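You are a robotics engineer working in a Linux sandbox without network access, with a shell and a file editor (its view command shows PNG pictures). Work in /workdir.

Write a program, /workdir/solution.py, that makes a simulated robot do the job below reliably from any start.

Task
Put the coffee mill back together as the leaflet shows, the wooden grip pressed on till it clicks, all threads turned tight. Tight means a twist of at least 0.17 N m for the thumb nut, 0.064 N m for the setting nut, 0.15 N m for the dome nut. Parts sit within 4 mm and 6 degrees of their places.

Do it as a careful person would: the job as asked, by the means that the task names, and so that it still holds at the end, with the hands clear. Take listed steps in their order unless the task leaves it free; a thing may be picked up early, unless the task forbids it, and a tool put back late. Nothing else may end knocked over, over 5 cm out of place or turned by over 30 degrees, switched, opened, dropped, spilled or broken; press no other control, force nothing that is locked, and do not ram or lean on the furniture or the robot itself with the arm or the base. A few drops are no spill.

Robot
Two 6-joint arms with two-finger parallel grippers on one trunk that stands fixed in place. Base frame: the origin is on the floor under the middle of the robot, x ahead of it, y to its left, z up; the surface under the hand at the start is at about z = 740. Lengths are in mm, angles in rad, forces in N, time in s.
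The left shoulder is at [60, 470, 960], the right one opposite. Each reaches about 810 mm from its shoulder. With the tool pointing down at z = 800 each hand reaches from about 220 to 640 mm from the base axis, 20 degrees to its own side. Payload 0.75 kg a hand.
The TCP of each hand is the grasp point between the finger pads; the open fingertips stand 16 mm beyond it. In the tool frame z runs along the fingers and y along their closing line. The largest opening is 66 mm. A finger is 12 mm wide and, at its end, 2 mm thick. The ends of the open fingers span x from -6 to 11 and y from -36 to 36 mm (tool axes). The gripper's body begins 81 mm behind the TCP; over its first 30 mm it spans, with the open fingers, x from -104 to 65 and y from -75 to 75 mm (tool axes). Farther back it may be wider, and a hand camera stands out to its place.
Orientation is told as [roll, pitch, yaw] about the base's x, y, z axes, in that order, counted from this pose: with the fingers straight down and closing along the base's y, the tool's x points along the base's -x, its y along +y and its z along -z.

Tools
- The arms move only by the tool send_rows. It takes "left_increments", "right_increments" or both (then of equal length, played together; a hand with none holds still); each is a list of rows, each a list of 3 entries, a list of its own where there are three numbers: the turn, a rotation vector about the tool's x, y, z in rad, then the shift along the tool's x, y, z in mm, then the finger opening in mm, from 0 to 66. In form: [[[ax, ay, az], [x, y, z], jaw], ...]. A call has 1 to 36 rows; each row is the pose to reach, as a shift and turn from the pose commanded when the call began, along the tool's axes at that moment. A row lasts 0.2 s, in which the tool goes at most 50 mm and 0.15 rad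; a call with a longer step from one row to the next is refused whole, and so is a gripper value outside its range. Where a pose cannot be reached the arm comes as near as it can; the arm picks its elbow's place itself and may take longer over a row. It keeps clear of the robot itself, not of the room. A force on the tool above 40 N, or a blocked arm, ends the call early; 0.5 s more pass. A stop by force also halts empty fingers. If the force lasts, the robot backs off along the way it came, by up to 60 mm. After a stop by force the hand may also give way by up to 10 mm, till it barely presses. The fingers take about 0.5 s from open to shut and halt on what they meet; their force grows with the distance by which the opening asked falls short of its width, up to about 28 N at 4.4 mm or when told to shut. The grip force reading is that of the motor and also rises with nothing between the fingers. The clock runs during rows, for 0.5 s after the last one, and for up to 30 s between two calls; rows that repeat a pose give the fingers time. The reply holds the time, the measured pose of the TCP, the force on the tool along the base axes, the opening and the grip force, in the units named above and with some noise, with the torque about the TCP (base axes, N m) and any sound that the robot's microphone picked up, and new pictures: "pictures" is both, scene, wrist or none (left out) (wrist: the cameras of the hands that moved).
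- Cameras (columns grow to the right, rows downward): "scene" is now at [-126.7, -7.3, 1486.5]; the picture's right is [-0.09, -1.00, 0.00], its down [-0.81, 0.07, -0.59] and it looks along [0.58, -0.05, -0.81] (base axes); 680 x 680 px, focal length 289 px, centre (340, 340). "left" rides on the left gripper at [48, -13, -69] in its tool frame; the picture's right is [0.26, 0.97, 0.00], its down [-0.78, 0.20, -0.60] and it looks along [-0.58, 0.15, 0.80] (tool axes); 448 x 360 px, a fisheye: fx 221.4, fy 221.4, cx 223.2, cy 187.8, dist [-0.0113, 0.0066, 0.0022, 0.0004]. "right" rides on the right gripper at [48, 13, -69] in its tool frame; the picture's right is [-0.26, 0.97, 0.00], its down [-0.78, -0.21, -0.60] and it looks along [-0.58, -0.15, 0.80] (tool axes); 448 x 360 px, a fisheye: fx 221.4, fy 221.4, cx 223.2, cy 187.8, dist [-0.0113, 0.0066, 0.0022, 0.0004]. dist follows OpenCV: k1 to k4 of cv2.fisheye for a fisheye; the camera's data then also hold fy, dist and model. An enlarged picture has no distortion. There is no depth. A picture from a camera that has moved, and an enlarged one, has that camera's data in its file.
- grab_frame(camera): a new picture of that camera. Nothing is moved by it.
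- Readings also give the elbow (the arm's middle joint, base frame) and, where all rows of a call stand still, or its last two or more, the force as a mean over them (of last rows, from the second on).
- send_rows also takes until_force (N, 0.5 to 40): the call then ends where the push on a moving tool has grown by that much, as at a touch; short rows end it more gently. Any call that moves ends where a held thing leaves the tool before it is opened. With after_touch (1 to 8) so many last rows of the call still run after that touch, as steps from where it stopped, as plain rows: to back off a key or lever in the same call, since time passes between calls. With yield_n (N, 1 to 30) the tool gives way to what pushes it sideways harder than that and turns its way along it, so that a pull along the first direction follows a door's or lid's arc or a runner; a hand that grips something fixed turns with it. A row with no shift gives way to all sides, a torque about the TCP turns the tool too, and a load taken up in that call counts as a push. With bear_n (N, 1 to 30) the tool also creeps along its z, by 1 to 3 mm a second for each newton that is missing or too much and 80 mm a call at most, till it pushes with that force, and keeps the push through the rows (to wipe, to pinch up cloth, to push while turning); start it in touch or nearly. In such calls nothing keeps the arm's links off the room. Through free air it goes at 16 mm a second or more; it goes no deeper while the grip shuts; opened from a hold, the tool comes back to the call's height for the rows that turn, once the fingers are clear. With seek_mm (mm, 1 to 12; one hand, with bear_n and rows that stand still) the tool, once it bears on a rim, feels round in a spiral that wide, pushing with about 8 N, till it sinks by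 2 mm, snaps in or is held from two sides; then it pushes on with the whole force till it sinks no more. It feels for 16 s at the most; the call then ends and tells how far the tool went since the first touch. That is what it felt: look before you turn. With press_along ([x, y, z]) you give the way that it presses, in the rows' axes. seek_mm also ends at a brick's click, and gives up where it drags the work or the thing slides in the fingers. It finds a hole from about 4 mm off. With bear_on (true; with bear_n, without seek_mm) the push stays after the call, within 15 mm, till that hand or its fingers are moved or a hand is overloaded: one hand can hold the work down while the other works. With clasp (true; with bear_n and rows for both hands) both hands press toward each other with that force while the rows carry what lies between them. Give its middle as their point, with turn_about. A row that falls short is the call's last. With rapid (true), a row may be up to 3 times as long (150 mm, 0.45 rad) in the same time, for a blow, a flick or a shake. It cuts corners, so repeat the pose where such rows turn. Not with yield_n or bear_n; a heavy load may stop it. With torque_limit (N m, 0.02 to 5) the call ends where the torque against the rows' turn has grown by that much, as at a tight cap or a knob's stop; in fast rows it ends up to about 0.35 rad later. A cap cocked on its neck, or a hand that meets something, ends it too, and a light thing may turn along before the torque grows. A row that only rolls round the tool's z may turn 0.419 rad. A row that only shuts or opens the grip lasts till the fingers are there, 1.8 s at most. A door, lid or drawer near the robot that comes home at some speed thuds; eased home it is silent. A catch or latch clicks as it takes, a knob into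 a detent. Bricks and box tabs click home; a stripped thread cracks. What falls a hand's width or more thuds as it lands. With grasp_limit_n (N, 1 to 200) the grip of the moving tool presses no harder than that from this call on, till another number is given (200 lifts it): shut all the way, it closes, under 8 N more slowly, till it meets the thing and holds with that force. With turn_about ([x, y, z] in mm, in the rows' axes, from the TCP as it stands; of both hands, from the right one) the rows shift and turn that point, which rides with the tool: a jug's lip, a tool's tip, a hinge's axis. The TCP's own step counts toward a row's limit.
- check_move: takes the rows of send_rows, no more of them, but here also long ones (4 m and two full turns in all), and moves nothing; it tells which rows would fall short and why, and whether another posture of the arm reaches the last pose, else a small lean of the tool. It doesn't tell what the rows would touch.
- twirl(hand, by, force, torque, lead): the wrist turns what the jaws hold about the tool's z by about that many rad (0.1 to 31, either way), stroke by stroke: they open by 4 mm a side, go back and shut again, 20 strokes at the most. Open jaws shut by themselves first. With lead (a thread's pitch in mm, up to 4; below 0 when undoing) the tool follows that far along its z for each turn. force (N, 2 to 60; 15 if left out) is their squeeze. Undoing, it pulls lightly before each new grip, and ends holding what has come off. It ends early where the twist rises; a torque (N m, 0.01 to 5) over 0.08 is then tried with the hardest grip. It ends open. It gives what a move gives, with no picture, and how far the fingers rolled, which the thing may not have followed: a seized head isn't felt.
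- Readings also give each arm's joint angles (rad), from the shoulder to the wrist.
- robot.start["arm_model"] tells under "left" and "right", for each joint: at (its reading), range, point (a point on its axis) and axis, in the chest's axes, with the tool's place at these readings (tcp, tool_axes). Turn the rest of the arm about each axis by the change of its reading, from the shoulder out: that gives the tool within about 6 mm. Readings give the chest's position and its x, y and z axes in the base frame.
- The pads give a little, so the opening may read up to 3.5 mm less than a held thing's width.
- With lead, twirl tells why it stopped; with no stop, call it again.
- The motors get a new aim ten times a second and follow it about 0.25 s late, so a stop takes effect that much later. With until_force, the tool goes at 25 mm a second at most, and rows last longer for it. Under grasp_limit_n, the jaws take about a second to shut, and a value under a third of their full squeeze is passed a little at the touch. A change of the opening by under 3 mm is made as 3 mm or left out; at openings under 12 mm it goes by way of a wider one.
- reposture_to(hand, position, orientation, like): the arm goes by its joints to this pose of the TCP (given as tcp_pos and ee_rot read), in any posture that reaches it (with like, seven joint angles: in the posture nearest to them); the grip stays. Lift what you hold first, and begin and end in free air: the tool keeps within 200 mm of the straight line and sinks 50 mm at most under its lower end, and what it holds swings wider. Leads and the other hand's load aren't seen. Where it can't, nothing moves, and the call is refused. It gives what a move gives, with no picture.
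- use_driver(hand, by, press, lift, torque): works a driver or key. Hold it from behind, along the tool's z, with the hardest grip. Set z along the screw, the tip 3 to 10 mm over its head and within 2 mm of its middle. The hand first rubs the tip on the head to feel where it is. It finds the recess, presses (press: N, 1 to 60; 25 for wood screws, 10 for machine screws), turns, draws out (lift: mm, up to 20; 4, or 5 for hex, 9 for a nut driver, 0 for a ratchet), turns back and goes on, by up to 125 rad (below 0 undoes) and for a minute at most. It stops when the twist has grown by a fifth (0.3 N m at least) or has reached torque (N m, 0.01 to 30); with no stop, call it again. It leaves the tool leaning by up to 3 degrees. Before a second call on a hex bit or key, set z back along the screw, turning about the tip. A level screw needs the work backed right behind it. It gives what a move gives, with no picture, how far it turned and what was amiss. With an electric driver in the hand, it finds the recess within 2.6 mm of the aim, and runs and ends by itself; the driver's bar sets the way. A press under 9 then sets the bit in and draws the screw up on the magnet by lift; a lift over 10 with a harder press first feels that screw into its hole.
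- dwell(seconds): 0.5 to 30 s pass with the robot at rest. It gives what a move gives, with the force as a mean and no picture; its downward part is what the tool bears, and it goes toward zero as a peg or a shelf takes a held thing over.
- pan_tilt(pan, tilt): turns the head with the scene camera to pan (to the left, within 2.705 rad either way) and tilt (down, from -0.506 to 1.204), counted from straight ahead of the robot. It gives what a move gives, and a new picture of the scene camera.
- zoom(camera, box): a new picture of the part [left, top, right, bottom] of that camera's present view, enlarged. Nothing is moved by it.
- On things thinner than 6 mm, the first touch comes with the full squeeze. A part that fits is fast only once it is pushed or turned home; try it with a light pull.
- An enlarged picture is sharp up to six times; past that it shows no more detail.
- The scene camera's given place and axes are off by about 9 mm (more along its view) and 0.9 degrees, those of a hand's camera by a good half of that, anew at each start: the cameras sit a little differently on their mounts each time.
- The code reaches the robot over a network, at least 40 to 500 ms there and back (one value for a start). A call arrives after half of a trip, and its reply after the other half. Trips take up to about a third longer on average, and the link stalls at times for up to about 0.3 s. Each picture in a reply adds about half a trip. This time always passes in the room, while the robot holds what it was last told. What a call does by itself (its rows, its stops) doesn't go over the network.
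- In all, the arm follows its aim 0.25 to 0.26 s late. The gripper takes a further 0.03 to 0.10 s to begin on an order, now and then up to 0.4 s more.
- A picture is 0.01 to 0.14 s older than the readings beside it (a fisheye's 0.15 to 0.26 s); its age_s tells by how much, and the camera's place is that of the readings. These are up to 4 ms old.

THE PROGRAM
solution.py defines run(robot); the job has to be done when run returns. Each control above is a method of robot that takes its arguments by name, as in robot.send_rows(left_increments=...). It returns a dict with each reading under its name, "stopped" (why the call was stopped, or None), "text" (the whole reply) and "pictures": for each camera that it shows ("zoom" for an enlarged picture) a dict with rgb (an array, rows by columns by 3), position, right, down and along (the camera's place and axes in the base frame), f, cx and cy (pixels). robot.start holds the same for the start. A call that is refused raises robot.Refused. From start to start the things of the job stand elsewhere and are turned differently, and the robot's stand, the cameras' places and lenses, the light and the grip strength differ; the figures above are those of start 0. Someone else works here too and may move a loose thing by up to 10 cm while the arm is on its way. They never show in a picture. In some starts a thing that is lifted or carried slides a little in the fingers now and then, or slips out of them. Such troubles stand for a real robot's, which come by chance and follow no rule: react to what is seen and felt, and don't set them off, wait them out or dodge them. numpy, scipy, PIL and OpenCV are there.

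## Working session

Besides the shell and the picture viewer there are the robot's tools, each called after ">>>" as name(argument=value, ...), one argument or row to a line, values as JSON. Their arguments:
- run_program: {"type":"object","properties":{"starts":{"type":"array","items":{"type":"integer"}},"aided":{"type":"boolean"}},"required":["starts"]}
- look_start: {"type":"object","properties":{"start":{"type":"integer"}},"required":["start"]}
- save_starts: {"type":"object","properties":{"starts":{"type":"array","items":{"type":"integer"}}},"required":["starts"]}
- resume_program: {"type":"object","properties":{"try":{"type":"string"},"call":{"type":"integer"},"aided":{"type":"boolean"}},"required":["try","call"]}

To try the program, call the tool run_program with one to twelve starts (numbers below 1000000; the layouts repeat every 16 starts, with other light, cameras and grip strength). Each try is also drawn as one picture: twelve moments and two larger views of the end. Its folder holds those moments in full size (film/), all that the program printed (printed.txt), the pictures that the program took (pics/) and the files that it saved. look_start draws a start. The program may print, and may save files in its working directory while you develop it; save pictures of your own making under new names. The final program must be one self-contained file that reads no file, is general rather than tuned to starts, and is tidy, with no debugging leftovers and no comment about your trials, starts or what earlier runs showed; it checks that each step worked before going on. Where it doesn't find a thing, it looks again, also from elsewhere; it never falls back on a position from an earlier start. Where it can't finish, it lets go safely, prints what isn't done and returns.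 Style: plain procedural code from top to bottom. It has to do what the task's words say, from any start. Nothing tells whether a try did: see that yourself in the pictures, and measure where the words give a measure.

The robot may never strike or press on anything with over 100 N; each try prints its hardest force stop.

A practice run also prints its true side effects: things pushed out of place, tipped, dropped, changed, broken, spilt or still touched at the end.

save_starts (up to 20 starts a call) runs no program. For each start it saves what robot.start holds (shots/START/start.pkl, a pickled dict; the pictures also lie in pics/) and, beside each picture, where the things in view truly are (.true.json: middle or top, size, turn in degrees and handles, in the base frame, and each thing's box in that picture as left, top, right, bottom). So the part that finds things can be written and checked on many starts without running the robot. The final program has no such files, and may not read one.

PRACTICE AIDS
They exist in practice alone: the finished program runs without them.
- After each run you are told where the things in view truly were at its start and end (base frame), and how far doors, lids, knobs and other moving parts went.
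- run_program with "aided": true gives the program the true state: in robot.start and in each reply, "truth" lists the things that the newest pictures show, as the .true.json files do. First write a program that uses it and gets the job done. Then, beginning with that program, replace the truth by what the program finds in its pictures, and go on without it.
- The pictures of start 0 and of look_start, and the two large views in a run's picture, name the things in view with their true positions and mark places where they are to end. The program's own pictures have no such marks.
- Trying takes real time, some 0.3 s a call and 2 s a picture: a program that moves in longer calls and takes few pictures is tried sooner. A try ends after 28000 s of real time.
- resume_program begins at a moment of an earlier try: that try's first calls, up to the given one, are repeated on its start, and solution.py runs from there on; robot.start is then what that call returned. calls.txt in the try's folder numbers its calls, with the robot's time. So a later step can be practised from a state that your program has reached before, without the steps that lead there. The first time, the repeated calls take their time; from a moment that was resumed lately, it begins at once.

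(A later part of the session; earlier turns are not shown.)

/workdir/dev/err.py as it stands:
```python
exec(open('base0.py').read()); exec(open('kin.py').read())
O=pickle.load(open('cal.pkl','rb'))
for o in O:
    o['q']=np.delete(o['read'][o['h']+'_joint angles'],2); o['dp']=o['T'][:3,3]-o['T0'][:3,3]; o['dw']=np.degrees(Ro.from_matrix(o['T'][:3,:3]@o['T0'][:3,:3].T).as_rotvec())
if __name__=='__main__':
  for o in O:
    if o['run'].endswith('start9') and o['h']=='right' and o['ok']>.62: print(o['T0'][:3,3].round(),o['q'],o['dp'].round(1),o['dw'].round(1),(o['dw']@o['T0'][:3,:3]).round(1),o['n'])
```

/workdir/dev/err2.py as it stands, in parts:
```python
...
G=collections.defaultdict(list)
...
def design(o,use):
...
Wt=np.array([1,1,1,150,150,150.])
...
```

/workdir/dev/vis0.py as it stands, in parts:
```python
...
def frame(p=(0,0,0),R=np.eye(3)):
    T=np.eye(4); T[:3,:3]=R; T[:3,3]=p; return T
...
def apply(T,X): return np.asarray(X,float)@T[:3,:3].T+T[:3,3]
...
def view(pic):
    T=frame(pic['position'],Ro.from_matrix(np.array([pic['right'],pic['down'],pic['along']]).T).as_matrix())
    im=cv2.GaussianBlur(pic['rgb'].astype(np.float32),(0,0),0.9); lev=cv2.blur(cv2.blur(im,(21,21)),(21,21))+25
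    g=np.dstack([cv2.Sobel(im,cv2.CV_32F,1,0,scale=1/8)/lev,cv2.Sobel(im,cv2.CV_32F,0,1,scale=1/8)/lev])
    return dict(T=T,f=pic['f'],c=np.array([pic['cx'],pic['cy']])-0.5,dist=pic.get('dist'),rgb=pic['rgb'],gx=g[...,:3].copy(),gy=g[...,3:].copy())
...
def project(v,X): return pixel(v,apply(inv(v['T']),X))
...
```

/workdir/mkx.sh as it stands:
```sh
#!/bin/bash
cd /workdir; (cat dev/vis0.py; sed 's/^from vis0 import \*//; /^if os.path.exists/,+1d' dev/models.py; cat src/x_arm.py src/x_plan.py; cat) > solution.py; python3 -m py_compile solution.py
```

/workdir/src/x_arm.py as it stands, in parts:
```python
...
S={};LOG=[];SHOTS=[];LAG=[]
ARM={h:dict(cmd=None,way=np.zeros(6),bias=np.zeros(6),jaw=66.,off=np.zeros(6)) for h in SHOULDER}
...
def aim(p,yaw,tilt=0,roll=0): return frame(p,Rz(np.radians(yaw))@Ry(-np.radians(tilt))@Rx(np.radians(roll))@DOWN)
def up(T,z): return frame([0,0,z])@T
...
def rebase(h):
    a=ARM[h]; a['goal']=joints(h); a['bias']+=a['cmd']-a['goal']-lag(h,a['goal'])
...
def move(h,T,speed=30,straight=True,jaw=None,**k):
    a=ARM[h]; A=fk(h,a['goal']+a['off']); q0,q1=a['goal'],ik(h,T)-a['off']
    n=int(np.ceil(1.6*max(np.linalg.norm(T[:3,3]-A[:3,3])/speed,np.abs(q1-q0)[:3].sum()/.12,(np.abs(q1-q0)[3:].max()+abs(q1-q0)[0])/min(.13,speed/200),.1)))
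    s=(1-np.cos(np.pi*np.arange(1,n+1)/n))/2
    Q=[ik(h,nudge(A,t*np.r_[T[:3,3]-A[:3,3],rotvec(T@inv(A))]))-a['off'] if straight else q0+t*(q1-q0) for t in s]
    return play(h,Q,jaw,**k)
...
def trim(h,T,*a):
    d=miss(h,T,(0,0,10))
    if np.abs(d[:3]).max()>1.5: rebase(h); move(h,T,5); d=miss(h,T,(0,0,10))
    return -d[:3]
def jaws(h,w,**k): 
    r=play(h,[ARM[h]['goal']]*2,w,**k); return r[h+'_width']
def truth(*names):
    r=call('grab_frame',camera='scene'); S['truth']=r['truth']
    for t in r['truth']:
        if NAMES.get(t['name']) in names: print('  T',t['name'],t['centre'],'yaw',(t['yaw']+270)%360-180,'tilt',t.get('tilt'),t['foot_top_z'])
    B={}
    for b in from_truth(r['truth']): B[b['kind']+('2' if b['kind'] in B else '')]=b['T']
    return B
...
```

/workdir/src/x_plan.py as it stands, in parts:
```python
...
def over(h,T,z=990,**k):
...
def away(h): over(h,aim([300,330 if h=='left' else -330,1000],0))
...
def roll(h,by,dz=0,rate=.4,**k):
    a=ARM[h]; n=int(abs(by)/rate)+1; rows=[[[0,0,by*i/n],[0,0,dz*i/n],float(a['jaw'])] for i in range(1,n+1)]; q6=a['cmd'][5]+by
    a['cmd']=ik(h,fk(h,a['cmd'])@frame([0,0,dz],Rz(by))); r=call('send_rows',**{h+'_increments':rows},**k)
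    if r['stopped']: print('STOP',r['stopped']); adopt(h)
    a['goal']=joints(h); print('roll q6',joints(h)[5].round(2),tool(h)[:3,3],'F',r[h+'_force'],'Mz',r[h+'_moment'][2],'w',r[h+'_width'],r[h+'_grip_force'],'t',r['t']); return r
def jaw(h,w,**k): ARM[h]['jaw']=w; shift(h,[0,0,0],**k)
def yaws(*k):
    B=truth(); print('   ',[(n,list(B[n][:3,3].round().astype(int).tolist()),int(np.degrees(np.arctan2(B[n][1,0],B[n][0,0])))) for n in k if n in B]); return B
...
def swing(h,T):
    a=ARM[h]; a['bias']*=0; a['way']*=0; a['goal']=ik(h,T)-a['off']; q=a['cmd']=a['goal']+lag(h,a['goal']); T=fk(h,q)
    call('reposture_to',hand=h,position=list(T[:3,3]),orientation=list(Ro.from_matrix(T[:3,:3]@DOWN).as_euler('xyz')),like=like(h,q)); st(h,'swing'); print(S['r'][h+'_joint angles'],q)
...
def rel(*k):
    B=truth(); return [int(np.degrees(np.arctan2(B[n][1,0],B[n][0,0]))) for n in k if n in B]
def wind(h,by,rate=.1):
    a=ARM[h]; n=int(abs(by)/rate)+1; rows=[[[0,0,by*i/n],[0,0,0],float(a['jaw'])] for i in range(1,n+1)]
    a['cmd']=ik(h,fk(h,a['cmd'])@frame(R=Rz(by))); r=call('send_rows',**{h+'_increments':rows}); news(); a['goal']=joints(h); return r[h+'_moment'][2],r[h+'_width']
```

View /tmp/a.png

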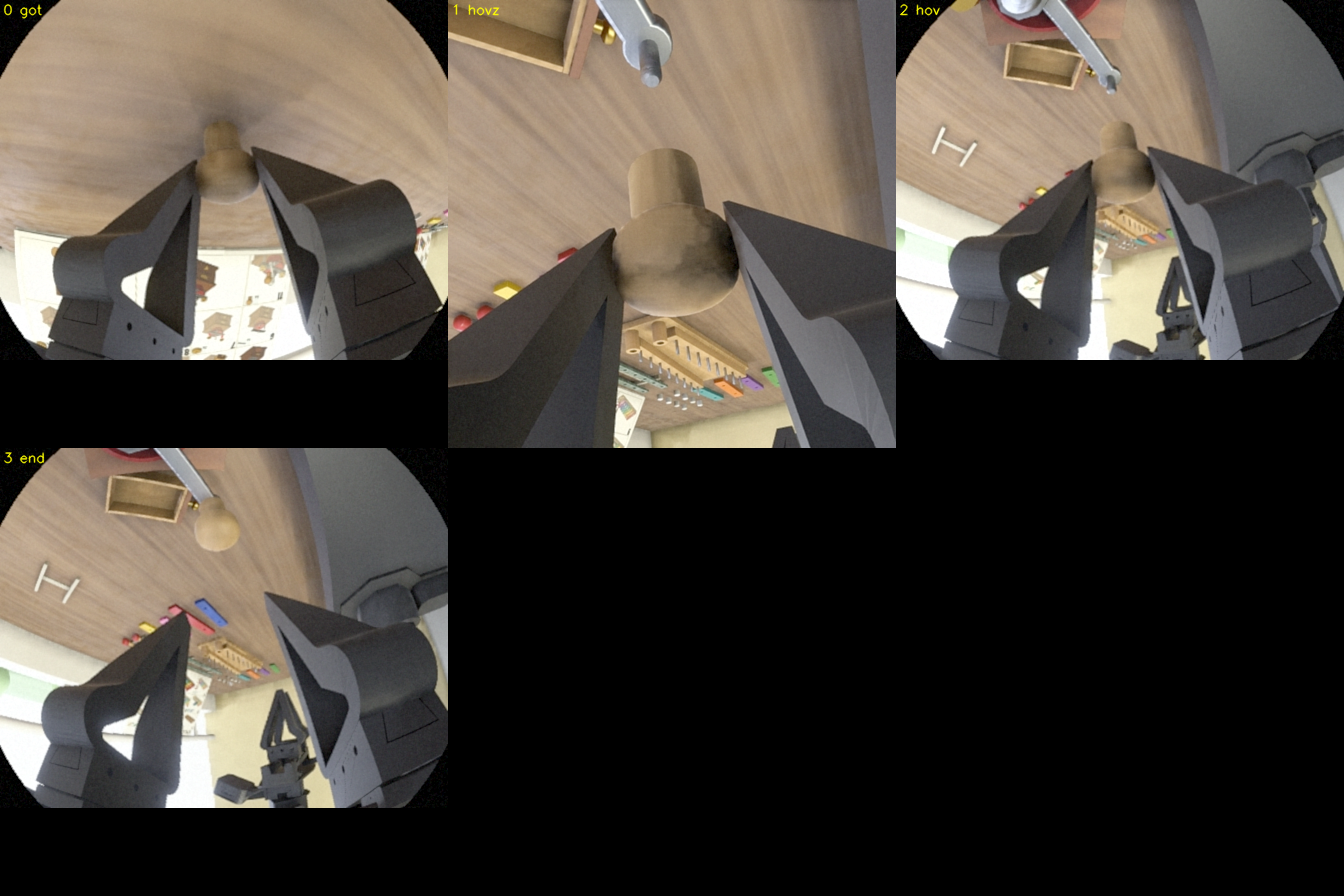

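```bash
cd /workdir
./mkx.sh <<'E'
def main():
    h='left'; g='right'; ARM[h]['jaw']=ARM[g]['jaw']=0
    for d,n in((-.05,18),(.05,24),(-.04,44)):
        for i in range(n//2):
            a=[wind(h,d)[0],S['r'][g+'_moment'][2],wind(h,d)[0],S['r'][g+'_moment'][2]]; y=rel('setting','spindle')
            print(d,round((a[0]+a[2])/2,2),round((a[1]+a[3])/2,2),(y[0]-y[1])%360,end=' | ')
        print()
E
```

```text
(no output)
```

>>> resume_program(
  try="036_start9",
  call=602,
  aided=true,
)

```text
start 9: the program ran to its end; ended at 981 s after 131 calls; force stops 0; side effects: mill spindle is still touched; mill setting is still touched; picture: runs/041_start9/film.png
truly, at the start (base frame, mm): mill case middle [648.0, -47.0, 812.0], turned -96.0 degrees; grounds tray middle [482.0, 36.0, 757.0], turned -108.0 degrees; top board middle [643.0, 123.0, 754.0], turned -80.0 degrees; burr ring middle [573.0, -170.0, 752.0], turned -111.0 degrees; burr spindle middle [566.0, -247.0, 797.0], turned -126.0 degrees; red hopper middle [679.0, -197.0, 756.0], turned -91.0 degrees; iron bridge middle [411.0, -118.0, 753.0], turned -78.0 degrees; white spacer middle [441.0, 122.0, 746.0], turned -88.0 degrees; mill crank middle [358.0, -128.0, 761.0], turned -78.0 degrees; brass collar middle [517.0, -272.0, 744.0], turned -97.0 degrees; thumb nut middle [371.0, 39.0, 746.0], turned -59.0 degrees; thumb nut middle [438.0, 173.0, 746.0], turned -93.0 degrees; setting nut middle [540.0, 234.0, 745.0], turned -55.0 degrees; dome nut middle [446.0, -229.0, 749.0], turned -98.0 degrees; wooden grip middle [543.0, -333.0, 759.0], turned -68.0 degrees; red wound bobbin middle [390.0, -810.0, 746.0], turned -90.0 degrees
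truly, at the end (base frame, mm): mill case middle [272.0, 9.0, 812.0], turned -3.0 degrees; grounds tray middle [353.0, 118.0, 757.0], turned -141.0 degrees; top board middle [271.0, 9.0, 829.0], turned 177.0 degrees; burr ring middle [272.0, 10.0, 825.0], turned 9.0 degrees; burr spindle middle [271.0, 9.0, 867.0], turned 86.0 degrees; red hopper middle [272.0, 9.0, 850.0], turned 11.0 degrees; iron bridge middle [271.0, 9.0, 869.0], turned 176.0 degrees; white spacer middle [271.0, 10.0, 877.0], turned 175.0 degrees; mill crank middle [358.0, -128.0, 761.0], turned -78.0 degrees; brass collar middle [517.0, -272.0, 744.0], turned -97.0 degrees; thumb nut middle [365.0, 39.0, 746.0], turned -34.0 degrees; thumb nut middle [322.0, 6.0, 877.0], turned 179.0 degrees; setting nut middle [271.0, 9.0, 889.0], turned 108.0 degrees; dome nut middle [446.0, -229.0, 749.0], turned -98.0 degrees; wooden grip middle [543.0, -333.0, 759.0], turned -68.0 degrees; bridge rest middle [385.0, -123.0, 745.0], turned -78.0 degrees
-0.05 -0.11 0.04 22 | -0.05 -0.16 0.07 22 | -0.05 -0.18 0.08 22 | -0.05 -0.21 0.06 23 | -0.05 -0.09 0.04 23 | -0.05 -0.07 -0.01 23 | -0.05 -0.12 0.03 23 | -0.05 -0.18 0.06 23 | -0.05 -0.18 0.07 22 | 
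0.05 0.12 0.01 23 | 0.05 0.14 -0.01 23 | 0.05 0.17 -0.04 23 | 0.05 0.17 -0.07 23 | 0.05 0.16 -0.04 23 | 0.05 0.09 0.0 23 | 0.05 0.1 -0.07 23 | 0.05 0.15 -0.06 23 | 0.05 0.18 -0.09 23 | 0.05 0.15 -0.06 23 | 0.05 0.12 -0.02 23 | 0.05 0.06 -0.08 23 | 
-0.04 -0.16 0.03 23 | -0.04 -0.19 0.04 23 | -0.04 -0.15 0.1 23 | -0.04 -0.1 0.1 22 | -0.04 -0.11 0.06 23 | -0.04 -0.14 0.07 23 | -0.04 -0.16 0.1 23 | -0.04 -0.17 0.06 22 | -0.04 -0.14 0.05 22 | -0.04 -0.12 0.04 23 | -0.04 -0.1 0.02 22 | -0.04 -0.11 0.03 22 | -0.04 -0.12 0.04 22 | -0.04 -0.15 0.06 22 | -0.04 -0.17 0.08 22 | -0.04 -0.14 0.1 22 | -0.04 -0.15 0.06 22 | -0.04 -0.1 0.02 22 | -0.04 -0.1 0.06 22 | -0.04 -0.17 0.07 22 | -0.04 -0.17 0.08 22 | -0.04 -0.17 0.07 22 |
```

```bash
cd /workdir && ./mkx.sh <<'E'
def main():
    h='left'; g='right'; B=yaws('crank','setting','spindle'); P=apply(B['crank'],[0,-80,4]); away(g)
    T=aim(P,85,65)@frame([-4,0,-4]); jaws(g,40); swing(g,up(T@frame([0,0,-80]),40)); move(g,T@frame([0,0,-40])); rebase(g); move(g,T,8); print(trim(g,T),jaws(g,0)); move(g,up(T,5),5)
    T=aim(B['setting'][:3,3]+[0,0,18],-105); over(h,up(T,50),jaw=46); rebase(h); move(h,T,8); print(trim(h,T),jaws(h,0)); truth('crank'); print('call',len(LOG))
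    for d,n in((-.04,28),(.04,28),(0,0),(.04,28)):
        if not n: jaw(h,44); roll(h,-1.12); jaw(h,0)
        for i in range(n//2):
            a=[wind(h,d)[0],wind(h,d)[0]]; y=rel('setting','spindle','crank')
            print(round((a[0]+a[1])/2,2),(y[0]-y[1]+180)%360-180,y[1]-y[2],y[2],end=' | ')
        print()
E
```

```text
(no output)
```

>>> resume_program(
  try="035_start9",
  call=655,
  aided=true,
)

```text
start 9: the program ran to its end; ended at 1083 s after 145 calls; force stops 0; side effects: mill setting is still touched; mill crank is still touched; picture: runs/042_start9/film.png
truly, at the start (base frame, mm): mill case middle [648.0, -47.0, 812.0], turned -96.0 degrees; grounds tray middle [482.0, 36.0, 757.0], turned -108.0 degrees; top board middle [643.0, 123.0, 754.0], turned -80.0 degrees; burr ring middle [573.0, -170.0, 752.0], turned -111.0 degrees; burr spindle middle [566.0, -247.0, 797.0], turned -126.0 degrees; red hopper middle [679.0, -197.0, 756.0], turned -91.0 degrees; iron bridge middle [411.0, -118.0, 753.0], turned -78.0 degrees; white spacer middle [441.0, 122.0, 746.0], turned -88.0 degrees; mill crank middle [358.0, -128.0, 761.0], turned -78.0 degrees; brass collar middle [517.0, -272.0, 744.0], turned -97.0 degrees; thumb nut middle [371.0, 39.0, 746.0], turned -59.0 degrees; thumb nut middle [438.0, 173.0, 746.0], turned -93.0 degrees; setting nut middle [540.0, 234.0, 745.0], turned -55.0 degrees; dome nut middle [446.0, -229.0, 749.0], turned -98.0 degrees; wooden grip middle [543.0, -333.0, 759.0], turned -68.0 degrees; red wound bobbin middle [390.0, -810.0, 746.0], turned -90.0 degrees
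truly, at the end (base frame, mm): mill case middle [272.0, 17.0, 812.0], turned -33.0 degrees; grounds tray middle [353.0, 118.0, 757.0], turned -141.0 degrees; top board middle [272.0, 18.0, 829.0], turned 147.0 degrees; burr ring middle [272.0, 19.0, 825.0], turned -24.0 degrees; burr spindle middle [274.0, 18.0, 867.0], turned -117.0 degrees; red hopper middle [272.0, 17.0, 850.0], turned -19.0 degrees; iron bridge middle [274.0, 18.0, 869.0], turned 147.0 degrees; white spacer middle [274.0, 18.0, 878.0], turned 139.0 degrees; mill crank middle [279.0, -21.0, 906.0], turned -84.0 degrees; brass collar middle [517.0, -272.0, 744.0], turned -97.0 degrees; thumb nut middle [373.0, 37.0, 746.0], turned -25.0 degrees; thumb nut middle [314.0, -10.0, 877.0], turned 148.0 degrees; setting nut middle [274.0, 18.0, 889.0], turned -101.0 degrees; wooden grip middle [543.0, -333.0, 759.0], turned -68.0 degrees; bridge rest middle [385.0, -123.0, 745.0], turned -78.0 degrees; board rest middle [643.0, 122.0, 745.0], turned -80.0 degrees
    [('crank', [272, 13, 888], 11), ('setting', [271, 14, 884], 52), ('spindle', [271, 14, 810], 37)]
swing [ 284.8 -138.9  976.2] err [4.6 0.8 5.1] F [1.3, 0.3, 0.7] w 39.5
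[0.651, -0.07, 0.0, 2.395, -1.459, -0.747, 0.873] [ 0.7  0.1  2.2 -1.5 -0.8  0.9]
[ 1.2 -1.2  0.8] 14.8
[ 0.2  0.2 -0.8] 30.8
  T mill crank [279.0, -21.0, 906.0] yaw 6.0 tilt 6 [891.0, 921.0]
call 16
-0.08 17 35 6 | -0.14 17 40 6 | -0.09 16 45 6 | -0.11 16 49 6 | -0.07 17 53 6 | -0.09 16 58 6 | -0.06 16 63 6 | -0.15 17 66 7 | -0.1 16 71 7 | -0.07 16 76 7 | -0.08 16 80 7 | -0.09 16 86 6 | -0.1 17 90 6 | -0.12 16 95 6 | 
0.05 16 92 6 | 0.08 16 87 6 | 0.07 16 83 6 | 0.07 16 78 6 | 0.08 17 73 6 | 0.11 16 69 6 | 0.1 16 64 6 | 0.08 16 59 6 | 0.1 16 55 6 | 0.08 16 50 6 | 0.08 16 46 6 | 0.08 16 41 6 | 0.07 16 36 6 | 0.1 16 32 6 | 
roll q6 -0.45 [272.8  14.  901. ] F [2.0, -2.5, 0.7] Mz -0.03 w 44.5 0.1 t 1056.0

0.06 17 26 6 | 0.07 16 22 6 | 0.07 17 17 6 | 0.08 16 13 6 | 0.09 15 8 6 | 0.07 16 3 6 | 0.07 16 -1 6 | 0.1 17 -6 6 | 0.07 16 -10 6 | 0.09 16 -15 6 | 0.11 16 -19 6 | 0.08 16 -24 6 | 0.08 16 -29 6 | 0.09 15 -32 6 |
```

```bash
cd /workdir
cd dev && python3 - <<'E'
import pickle,numpy as np,cv2
from vis0 import *
out=[]
for s in [0,1,2,3,4,6,10,13]:
    S,L=pickle.load(open(f'../runs/007_start{s}/data.pkl','rb'))
    V=[view(x['pic']) for x in S if x['tag']=='tile']
    X,Y=np.meshgrid(np.arange(880,280,-1.),np.arange(420,-520,-1.),indexing='ij'); im=np.zeros(X.shape+(3,),'uint8')
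    for v in V:
        u=project(v,np.dstack([X,Y,X*0+740])).astype('float32'); w=cv2.remap(v['rgb'],u,None,cv2.INTER_LINEAR); H,W=v['rgb'].shape[:2]; ok=(u>1).all(2)&(u<[W-2,H-2]).all(2); im[ok]=w[ok]
    out.append(im[:,:,::-1]); print(v['rgb'].shape,v['f'],v['T'][:3,3])
cv2.imwrite('/tmp/a.png',np.vstack([np.hstack(out[i:i+2]) for i in(0,2)]));cv2.imwrite('/tmp/b.png',np.vstack([np.hstack(out[i:i+2]) for i in(4,6)]))
E
cat dims.json
```

```text
(680, 680, 3) 1308.5 [-121.7   -5.  1492.6]
(680, 680, 3) 1307.2 [-121.7   -5.1 1492.6]
(680, 680, 3) 1307.7 [-121.8   -5.1 1492.5]
(680, 680, 3) 1307.7 [-121.7   -5.  1492.7]
(680, 680, 3) 1307.6 [-121.8   -5.1 1492.5]
(680, 680, 3) 1307.5 [-121.5   -4.9 1492.9]
(680, 680, 3) 1307.5 [-121.7   -5.1 1492.5]
(680, 680, 3) 1307.6 [-121.7   -5.  1492.6]
{"case": {"b": 64.39806920231182, "bh": 8.678454438751478, "w": 56.84281241634263, "d": 56.799157211938365, "sw": 42.55051584152342, "fw": 48.8808455762959, "h": 83.8608909829606, "sl": 30.205978848951208, "sh": 45.76963813246714, "pw": 17.331609758555768, "pz": 66.89628688918339, "pt": 6.4003586026936325, "sy": 50.01526667912579, "sr": 2.752156327557, "st": 143.23391729183595, "th": 128.0, "br": 1.5}, "tray": {"w": 28.37793349045982, "x1": 61.37568074378246, "x0": -38.70396732345568, "h": 31.31290683024802, "t": 3.7722670678839947, "fx": -45.491482719416055, "fw": 28.743725419474504, "fh": 33.26908130443483, "fl": 3.727058104613828, "kz": 17.709037642784025, "kr": 7.78370903539603, "k0": -62.56524779588003, "k1": -55.54399337683956}, "board": {"w": 61.98596303063199, "h": 7.354671221901512, "r": 20.884115451957914, "sy": 50.02526162942163, "sr": 3.904055651335121}, "ring": {"R": 26.02593477416892, "r": 20.12023113233973, "ri": 15.321573830007202, "h0": 19.66142536710342, "h": 24.68519978373037},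 "spindle": {"R": 14.081611261522568, "h0": 7.073370158017747, "r1": 7.140614643452065, "h1": 27.98688720984351, "r": 3.8291312258210115, "th": 76.0, "h": 112.93095220608502, "rt": 3.0149818151317485}, "hopper": {"r0": 30.390782285905978, "h0": 7.073703131204211, "R": 43.12509935379531, "h": 31.69812096773167, "Ri": 39.93346944086918, "ri": 27.25911868407068}, "bridge": {"l": 61.07785823298422, "w": 9.040533662651121, "h": 5.809844772809412, "r": 4.480507329507875, "sy": 50.05775133440393, "sr": 3.7515155548720203}, "crank": {"R": 9.590735886001415, "h": 13.810546954161032, "r": 4.12691908989642, "L": 80.27195447682304, "w": 5.4218146966860425, "t": 5.2742298974700805, "pr": 7.856717127839172, "ph": 5.3180952174690805, "pin": 3.2101069736559253, "H": 20.433295831861916}, "spacer": {"R": 8.038507140267912, "h": 11.861293272311919, "r": 4.497421222210866}, "collar": {"R": 9.009130582472535, "h": 7.963910054798774, "r": 4.4259684257748315}, "thumb": {"R": 12.524638169022433, "h": 12.900490001250445, "r": 3.274375440322426}, "setting": {"R": 17.007850913360265, "h": 9.925507151497618, "r": 4.2966431138295516}, "dome": {"R": 12.598510991621387, "h": 11.03023832152603, "r": 9.472256601791523, "H": 19.309441152870765}, "grip": {"r": 8.916780640200702, "h0": 20.894537801860757, "R": 14.068959490275335, "h1": 23.24490227276748, "h2": 31.66238335741128, "r3": 13.034824806661806, "h3": 33.49760113113614, "r4": 10.960746880151735, "H": 35.735775658864775}, "rest": {"l": 42.34323450575567, "y0": 21.135962477879957, "y1": 28.944671449682435, "h": 9.44685172953495, "w": 5.814679393633625, "h2": 3.4897999900473984}, "finger": {"t1": 8.97931723984299, "t2": -1.3100510248394177, "tt": 1.1635645953982925, "ax": 1.4705388586154617, "az": -4.564991419499347, "at": 9.0, "b1": 25.4, "b1t": 25.13987947174089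, "b1x": 18.449536813858373, "i1": 12.298435515117179, "b2": -20.1574310951945, "i2": -10.036407769439561, "b2t": 24.394530954594142, "b2x": -20.710463723312735, "y": -0.030503890015484744, "lean": 5.213070203895705, "z": 15.73991446127153}}
```

View /tmp/a.png

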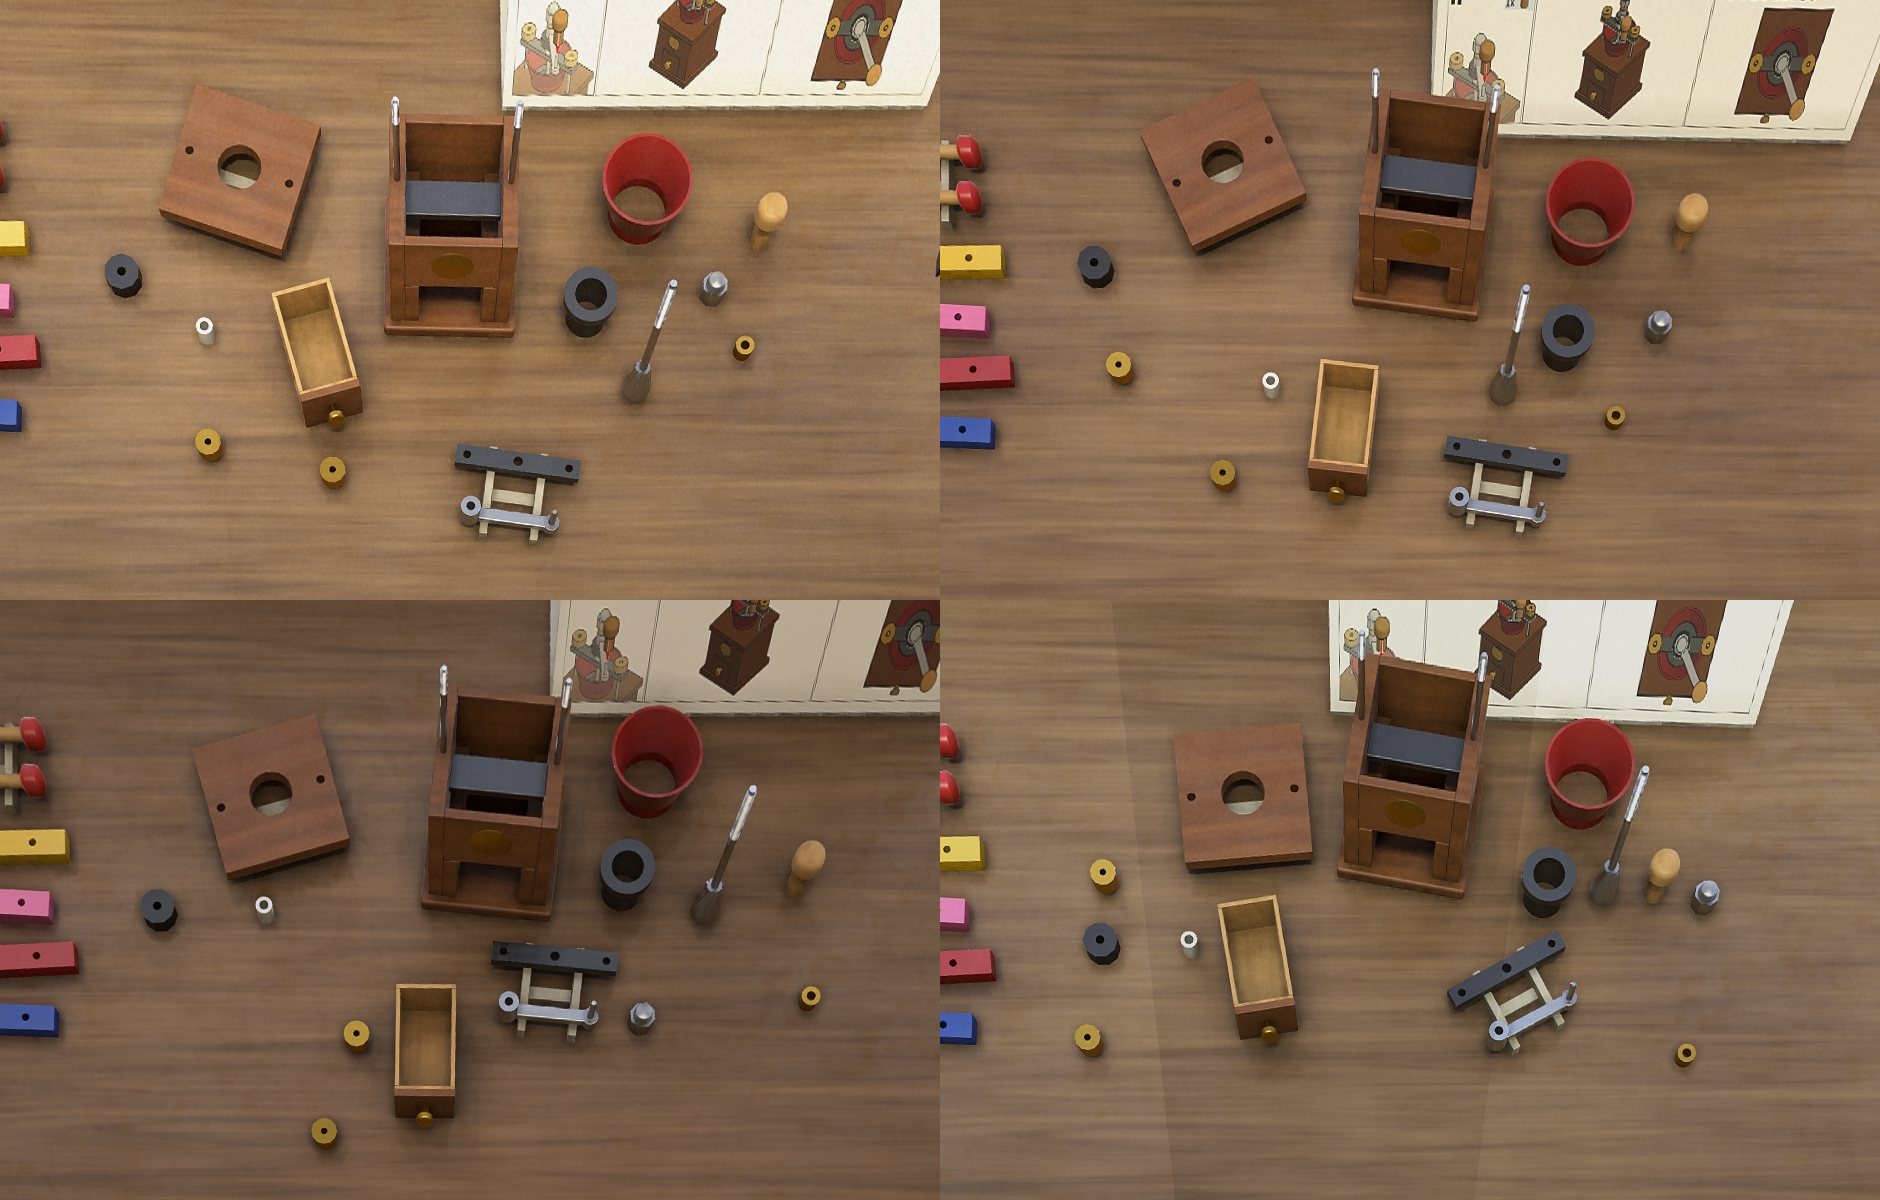

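View /tmp/b.png

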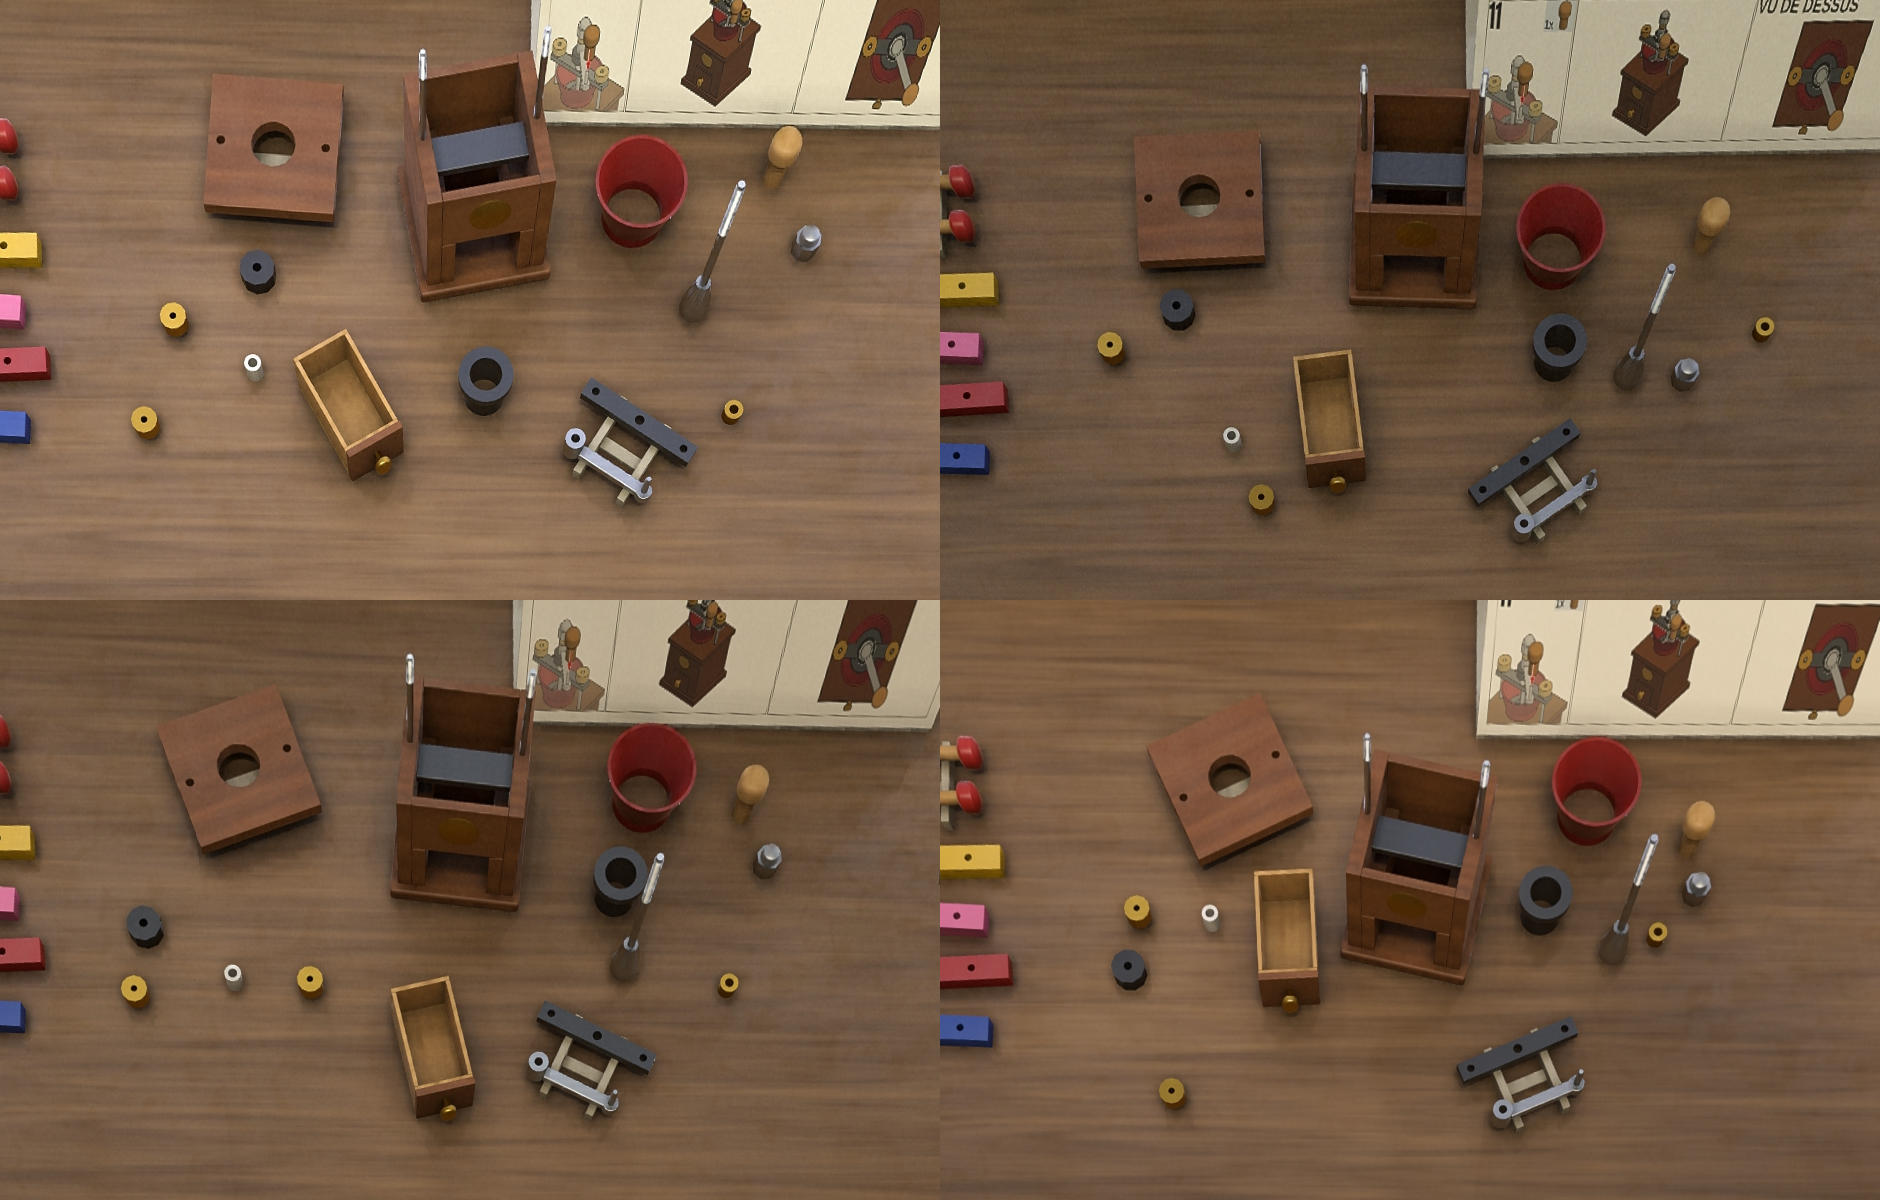

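```bash
cd /workdir; sed -n '/^def main/,$p;/^def run/,$p' runs/007_start0/solution.py | uniq | head -50; cd dev; python3 - <<'E'
exec(open('err2.py').read().split("if __name__=='__main__':\n for use")[0])
for use in ['g','gb','gbt']:
  print(use)
  for k,L in G.items():
    if len(L)<7: continue
    A=np.vstack([design(o,use)*Wt[:,None] for o in L]); b=np.concatenate([np.r_[o['dp'],np.radians(o['dw'])]*Wt for o in L])
    x=np.linalg.solve(A.T@A+np.eye(A.shape[1])*200,A.T@b); r=((b-A@x).reshape(-1,6)/Wt)*[1,1,1,57.3,57.3,57.3]
    print(k,len(L),r.std(0),np.degrees(x).round(2))
print({k:len(L) for k,L in G.items()})
E
```

```text
def run(robot):
    S['robot']=robot; S['r']=robot.start
    goto('left',[340,390,1020],aim(0)); goto('right',[340,-390,1020],aim(0))
    r=call('pan_tilt',pan=-0.06,tilt=0.87); f=r['pictures']['scene']['f']
    truth=r['truth']; T={t['name']:t for t in truth}
    SHOTS.append(dict(cam='scene',tag='full',pic=r['pictures']['scene'],truth=truth))
    for cx in [-0.36,0,0.36]: shot('scene','tile',[340+f*(cx-.26),340-f*.26,340+f*(cx+.26),340+f*.26])
    shot('scene','leaf',[340+f*(-.02),340-f*.52,340+f*(.40),340-f*.10])
    rng=np.random.default_rng(int(f*10))
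    for h,sg in [('right',-1),('left',1)]:
        goto(h,[400,sg*200,930],aim(0,-15))
        for j in [66,40,14]:
            step(h,[0,0,0],jaw=j); shot(h,'jaw'); shot(h,'jawz',[120,110,330,320])
        step(h,[0,0,0],jaw=66)
        n=0
        while n<12:
            P=np.array([rng.uniform(300,660),sg*rng.uniform(-20,300),rng.uniform(930,960)])
            R=aim(-sg*rng.uniform(-50,70),rng.choice([0,0,0,20,35]),rng.uniform(-10,10))
            if ik(h,P,R) is None: continue
            goto(h,P,R); call('dwell',seconds=0.5); shot(h,'cal'); n+=1
        goto(h,[340,390*sg,1020],aim(0))
    save()
g
('start9', 'right') 45 [1.13 0.99 0.86 0.22 0.2  0.18] [-1.1  -0.86 -0.26  3.21 -0.51  1.43  0.03  0.2   0.39  0.4 ]
('start9', 'left') 41 [1.35 1.18 0.9  0.26 0.25 0.27] [ 0.1   0.24 -0.69 -0.16  0.76  2.51  0.01  0.01  0.43  0.73]
('start0', 'right') 10 [2.16 2.23 1.71 0.37 0.34 0.3 ] [-1.25 -2.47 -3.24  4.71 -3.18  0.91  0.06  1.41  0.21  0.42]
('start0', 'left') 12 [0.54 0.72 0.37 0.13 0.12 0.09] [ 0.71 -0.22  0.3  -1.21  0.74  1.5   0.03 -0.12 -0.66 -0.26]
('start1', 'right') 12 [0.38 0.61 0.3  0.13 0.09 0.07] [-0.2   0.    0.49  0.48  0.69 -0.32  0.03 -0.23 -0.28 -0.25]
('start1', 'left') 12 [1.92 0.84 1.4  0.35 0.58 0.1 ] [-0.42 -1.26 -2.87 -0.22 -1.76  1.63  0.04  1.    0.51 -1.38]
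('start2', 'right') 11 [1.04 1.48 0.46 0.29 0.17 0.11] [-0.11 -1.26 -0.22  1.12 -1.8   5.43  0.06  0.34  0.37 -0.54]
('start2', 'left') 11 [1.48 1.06 1.44 0.23 0.34 0.28] [-0.51  1.87  0.6   3.03  2.76  0.28 -0.04 -0.64 -0.39  0.28]
('start3', 'right') 12 [0.76 1.43 0.98 0.26 0.21 0.12] [-1.56  0.2   2.17  3.17  1.91 -0.53  0.04 -0.84 -0.47  0.37]
('start3', 'left') 12 [0.44 1.14 0.66 0.23 0.14 0.08] [ 0.2   0.9   0.22  0.65  1.34  0.53 -0.05 -0.23 -0.45  0.08]
('start4', 'right') 12 [0.68 0.6  0.42 0.15 0.08 0.04] [ 0.88  0.69  0.52 -2.67  0.49  1.25 -0.01 -0.32 -0.12  0.15]
('start4', 'left') 11 [0.72 0.29 0.43 0.15 0.1  0.09] [-1.76 -0.14  0.88  4.35 -0.93 -4.98  0.03 -0.25  0.06  1.19]
('start6', 'right') 12 [0.5  0.54 0.58 0.19 0.13 0.07] [-0.39  0.17  0.86  0.52  0.55  1.61  0.01 -0.3  -0.48  0.3 ]
('start6', 'left') 11 [1.17 1.37 0.97 0.19 0.21 0.23] [ 0.3  -1.84 -2.37 -1.9  -3.01  0.26  0.05  1.09 -1.94 -0.74]
('start10', 'right') 12 [1.33 1.27 0.54 0.36 0.37 0.22] [-0.48  0.01 -1.41  1.27  0.4   2.59  0.    0.36 -0.67 -0.54]
('start10', 'left') 12 [0.45 0.45 0.48 0.12 0.13 0.08] [-0.05 -0.47  0.26  0.11 -0.32  3.88  0.03 -0.01 -0.06 -0.1 ]
('start13', 'right') 12 [0.46 1.61 0.4  0.17 0.19 0.12] [ 1.68 -0.96 -0.13 -3.03 -2.41 -1.57  0.04  0.31  0.22 -0.35]
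('start13', 'left') 12 [0.69 1.44 0.87 0.22 0.19 0.16] [ 1.7   0.38 -1.04 -3.42  1.64  1.45 -0.01  0.08 -0.36 -0.15]
gb
('start9', 'right') 45 [0.82 0.79 0.8  0.2  0.18 0.18] [-1.02  0.25 -1.02  3.24 -0.48  1.48 -0.02  0.19  0.02  0.34 -2.38 -2.71  1.23]
('start9', 'left') 41 [1.42 1.08 0.91 0.25 0.24 0.27] [-0.05  0.01 -0.53 -0.13  0.76  2.36  0.02  0.01  0.5   0.71  1.41  0.66 -0.33]
('start0', 'right') 10 [0.53 0.66 0.82 0.23 0.12 0.19] [-1.37 -0.35 -0.42  4.69 -2.52  0.82  0.02 -0.02  0.31  0.6  -9.29 -6.07 -1.37]
('start0', 'left') 12 [0.37 0.55 0.33 0.15 0.11 0.1 ] [ 0.46  0.04 -0.   -1.19  0.42  1.24  0.01  0.02 -0.5  -0.36  1.57  1.51  2.22]
('start1', 'right') 12 [0.29 0.58 0.3  0.13 0.06 0.07] [-0.04  0.31  0.36  0.5   0.7  -0.16  0.01 -0.25 -0.42 -0.21  0.22 -1.63  0.47]
('start1', 'left') 12 [1.75 0.64 1.48 0.33 0.57 0.11] [-0.33 -0.11 -3.26 -0.24 -1.68  1.73 -0.02  0.86  0.29 -0.97 -3.41  2.12  0.33]
('start2', 'right') 11 [0.39 0.34 0.28 0.14 0.11 0.07] [-0.45 -0.15 -0.4   1.18 -1.48  5.06  0.02  0.03 -0.41 -0.17 -6.09 -0.9  -1.45]
('start2', 'left') 11 [0.84 0.63 1.15 0.19 0.29 0.27] [-0.39 -0.16  1.01  3.07  2.66  0.36  0.04 -0.31 -0.32 -0.11  4.11 -6.03 -2.74]
('start3', 'right') 12 [0.41 0.57 0.96 0.21 0.16 0.13] [-0.94 -0.01  1.04  3.13  1.76  0.07  0.03 -0.4  -0.14 -0.09  4.85 -3.26  0.95]
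('start3', 'left') 12 [0.36 0.3  0.52 0.17 0.12 0.07] [-0.31  0.02 -0.19  0.69  1.44  0.03 -0.01  0.03 -0.43 -0.14  5.16  1.08 -1.11]
('start4', 'right') 12 [0.16 0.35 0.26 0.16 0.09 0.07] [ 0.72  0.26  0.31 -2.65  0.29  1.1  -0.   -0.1  -0.15 -0.01  0.9   2.58  0.77]
('start4', 'left') 11 [0.54 0.31 0.44 0.13 0.11 0.08] [-1.5  -0.35  0.84  4.35 -0.91 -4.72  0.04 -0.18  0.16  0.7  -0.97 -2.19  0.04]
('start6', 'right') 12 [0.43 0.33 0.54 0.18 0.12 0.08] [-0.17 -0.09  0.87  0.51  0.48  1.82  0.01 -0.23 -0.33  0.18  2.08 -0.86 -0.07]
('start6', 'left') 11 [0.64 0.57 0.72 0.15 0.16 0.12] [ 0.71 -0.73 -2.03 -1.88 -2.11  0.64  0.04  0.51 -0.52 -0.4  -7.38  0.41 -2.46]
('start10', 'right') 12 [1.3  1.28 0.55 0.36 0.38 0.21] [-0.54 -0.31 -1.27  1.27  0.45  2.53  0.01  0.35 -0.65 -0.53  0.18  0.92 -0.99]
('start10', 'left') 12 [0.46 0.44 0.48 0.11 0.12 0.08] [-0.03 -0.36  0.36  0.11 -0.33  3.9   0.03 -0.05 -0.12 -0.06 -0.4   0.08  0.26]
('start13', 'right') 12 [0.33 0.42 0.26 0.08 0.12 0.07] [ 1.1   0.2   0.36 -2.99 -2.3  -2.13  0.   -0.09 -0.23  0.16 -6.72  1.24  1.16]
('start13', 'left') 12 [0.54 0.99 0.86 0.16 0.14 0.14] [ 1.11  0.32 -1.22 -3.42  1.72  0.9  -0.01  0.16 -0.35 -0.4   3.92  3.82  0.5 ]
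gbt
('start9', 'right') 45 [0.79 0.74 0.81 0.19 0.18 0.18] [-1.    0.21 -1.    3.26 -0.41  1.48 -0.02  0.18 -0.01  0.17  0.16  0.58 -0.32 -2.   -3.22  0.76]
('start9', 'left') 41 [1.42 1.1  0.87 0.24 0.24 0.27] [-0.03  0.   -0.55 -0.12  0.68  2.38  0.02  0.03  0.7   0.91 -0.61  0.34  0.27  0.79  0.35 -0.05]
('start0', 'right') 10 [0.38 0.34 0.84 0.16 0.12 0.19] [-1.42 -0.43 -0.38  4.69 -2.26  0.77  0.02 -0.03 -0.09 -0.25  0.11  0.69 -2.81 -8.8  -5.69 -4.49]
('start0', 'left') 12 [0.34 0.5  0.31 0.12 0.14 0.1 ] [ 0.43  0.01 -0.19 -1.24  0.46  1.22  0.01  0.07 -0.8  -0.51  0.11  0.2  -1.34  2.01  1.46  0.78]
('start1', 'right') 12 [0.3  0.57 0.27 0.13 0.05 0.08] [-0.03  0.29  0.42  0.52  0.71 -0.16  0.01 -0.26 -0.56 -0.31  0.26 -0.09 -0.14  0.45 -1.55  0.35]
('start1', 'left') 12 [1.36 0.88 1.41 0.26 0.51 0.16] [-0.37  0.21 -3.93 -0.32 -1.16  1.73 -0.03  0.89 -0.24 -2.17  0.77 -1.49 -3.27 -3.07  4.19 -3.64]
('start2', 'right') 11 [0.33 0.29 0.23 0.08 0.1  0.08] [-0.45 -0.23 -0.16  1.21 -1.33  5.05  0.02 -0.04 -0.62 -0.48  0.25  0.39 -1.34 -5.46 -1.09 -3.14]
('start2', 'left') 11 [0.77 0.56 1.17 0.19 0.28 0.27] [-0.37 -0.18  0.97  3.12  2.57  0.36  0.04 -0.29 -0.15 -0.14  0.64 -0.1   1.42  4.15 -6.1  -0.9 ]
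('start3', 'right') 12 [0.42 0.54 0.95 0.21 0.16 0.13] [-0.94 -0.02  1.02  3.11  1.72  0.07  0.03 -0.39  0.07  0.06 -0.25  0.1   0.5   4.67 -3.33  1.46]
('start3', 'left') 12 [0.22 0.27 0.51 0.16 0.13 0.09] [-0.33 -0.02  0.02  0.67  1.39  0.01 -0.01 -0.01 -0.61 -0.03  0.3   0.58  0.11  5.27  0.65 -0.85]
('start4', 'right') 12 [0.18 0.27 0.25 0.11 0.1  0.07] [ 0.75  0.16  0.62 -2.65  0.42  1.13  0.01 -0.2  -0.39 -0.18  0.37 -0.12 -1.12  1.48  2.66 -0.63]
('start4', 'left') 11 [0.47 0.27 0.45 0.13 0.11 0.08] [-1.49 -0.3   0.61  4.35 -0.85 -4.7   0.03 -0.14  0.17  0.59 -0.4  -0.44 -1.05 -1.26 -1.86 -1.16]
('start6', 'right') 12 [0.37 0.34 0.48 0.13 0.12 0.08] [-0.19 -0.21  1.44  0.53  0.56  1.81  0.03 -0.37 -0.64 -0.1   0.53  0.49 -1.24  2.6  -0.98 -1.31]
('start6', 'left') 11 [0.65 0.55 0.69 0.16 0.15 0.12] [ 0.7  -0.75 -1.46 -1.88 -2.01  0.63  0.05  0.35 -0.73 -0.48  0.21  0.4  -0.7  -7.46  0.11 -3.22]
('start10', 'right') 12 [1.23 1.16 0.54 0.3  0.32 0.21] [-0.52 -0.32  0.69  1.38  0.8   2.52  0.04 -0.24 -1.48 -0.75  0.77 -0.31 -3.4   0.69  0.73 -4.69]
('start10', 'left') 12 [0.26 0.42 0.43 0.11 0.12 0.08] [-0.08 -0.25  0.04  0.13 -0.3   3.84  0.02  0.01 -0.2  -0.05 -0.34  0.62 -0.82 -0.69  0.11 -0.53]
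('start13', 'right') 12 [0.35 0.39 0.23 0.07 0.12 0.07] [ 1.09  0.18  0.42 -2.97 -2.2  -2.14  0.01 -0.12 -0.36  0.01  0.07  0.17 -0.71 -6.6   1.21  0.27]
('start13', 'left') 12 [0.48 0.89 0.86 0.16 0.15 0.13] [ 1.14  0.36 -1.58 -3.41  1.76  0.93 -0.02  0.24 -0.12 -0.4  -0.94  0.13 -0.87  3.26  3.73 -0.64]
{('start9', 'right'): 45, ('start9', 'left'): 41, ('start0', 'right'): 10, ('start0', 'left'): 12, ('start1', 'right'): 12, ('start1', 'left'): 12, ('start2', 'right'): 11, ('start2', 'left'): 11, ('start3', 'right'): 12, ('start3', 'left'): 12, ('start4', 'right'): 12, ('start4', 'left'): 11, ('start6', 'right'): 12, ('start6', 'left'): 11, ('start10', 'right'): 12, ('start10', 'left'): 12, ('start13', 'right'): 12, ('start13', 'left'): 12}
```

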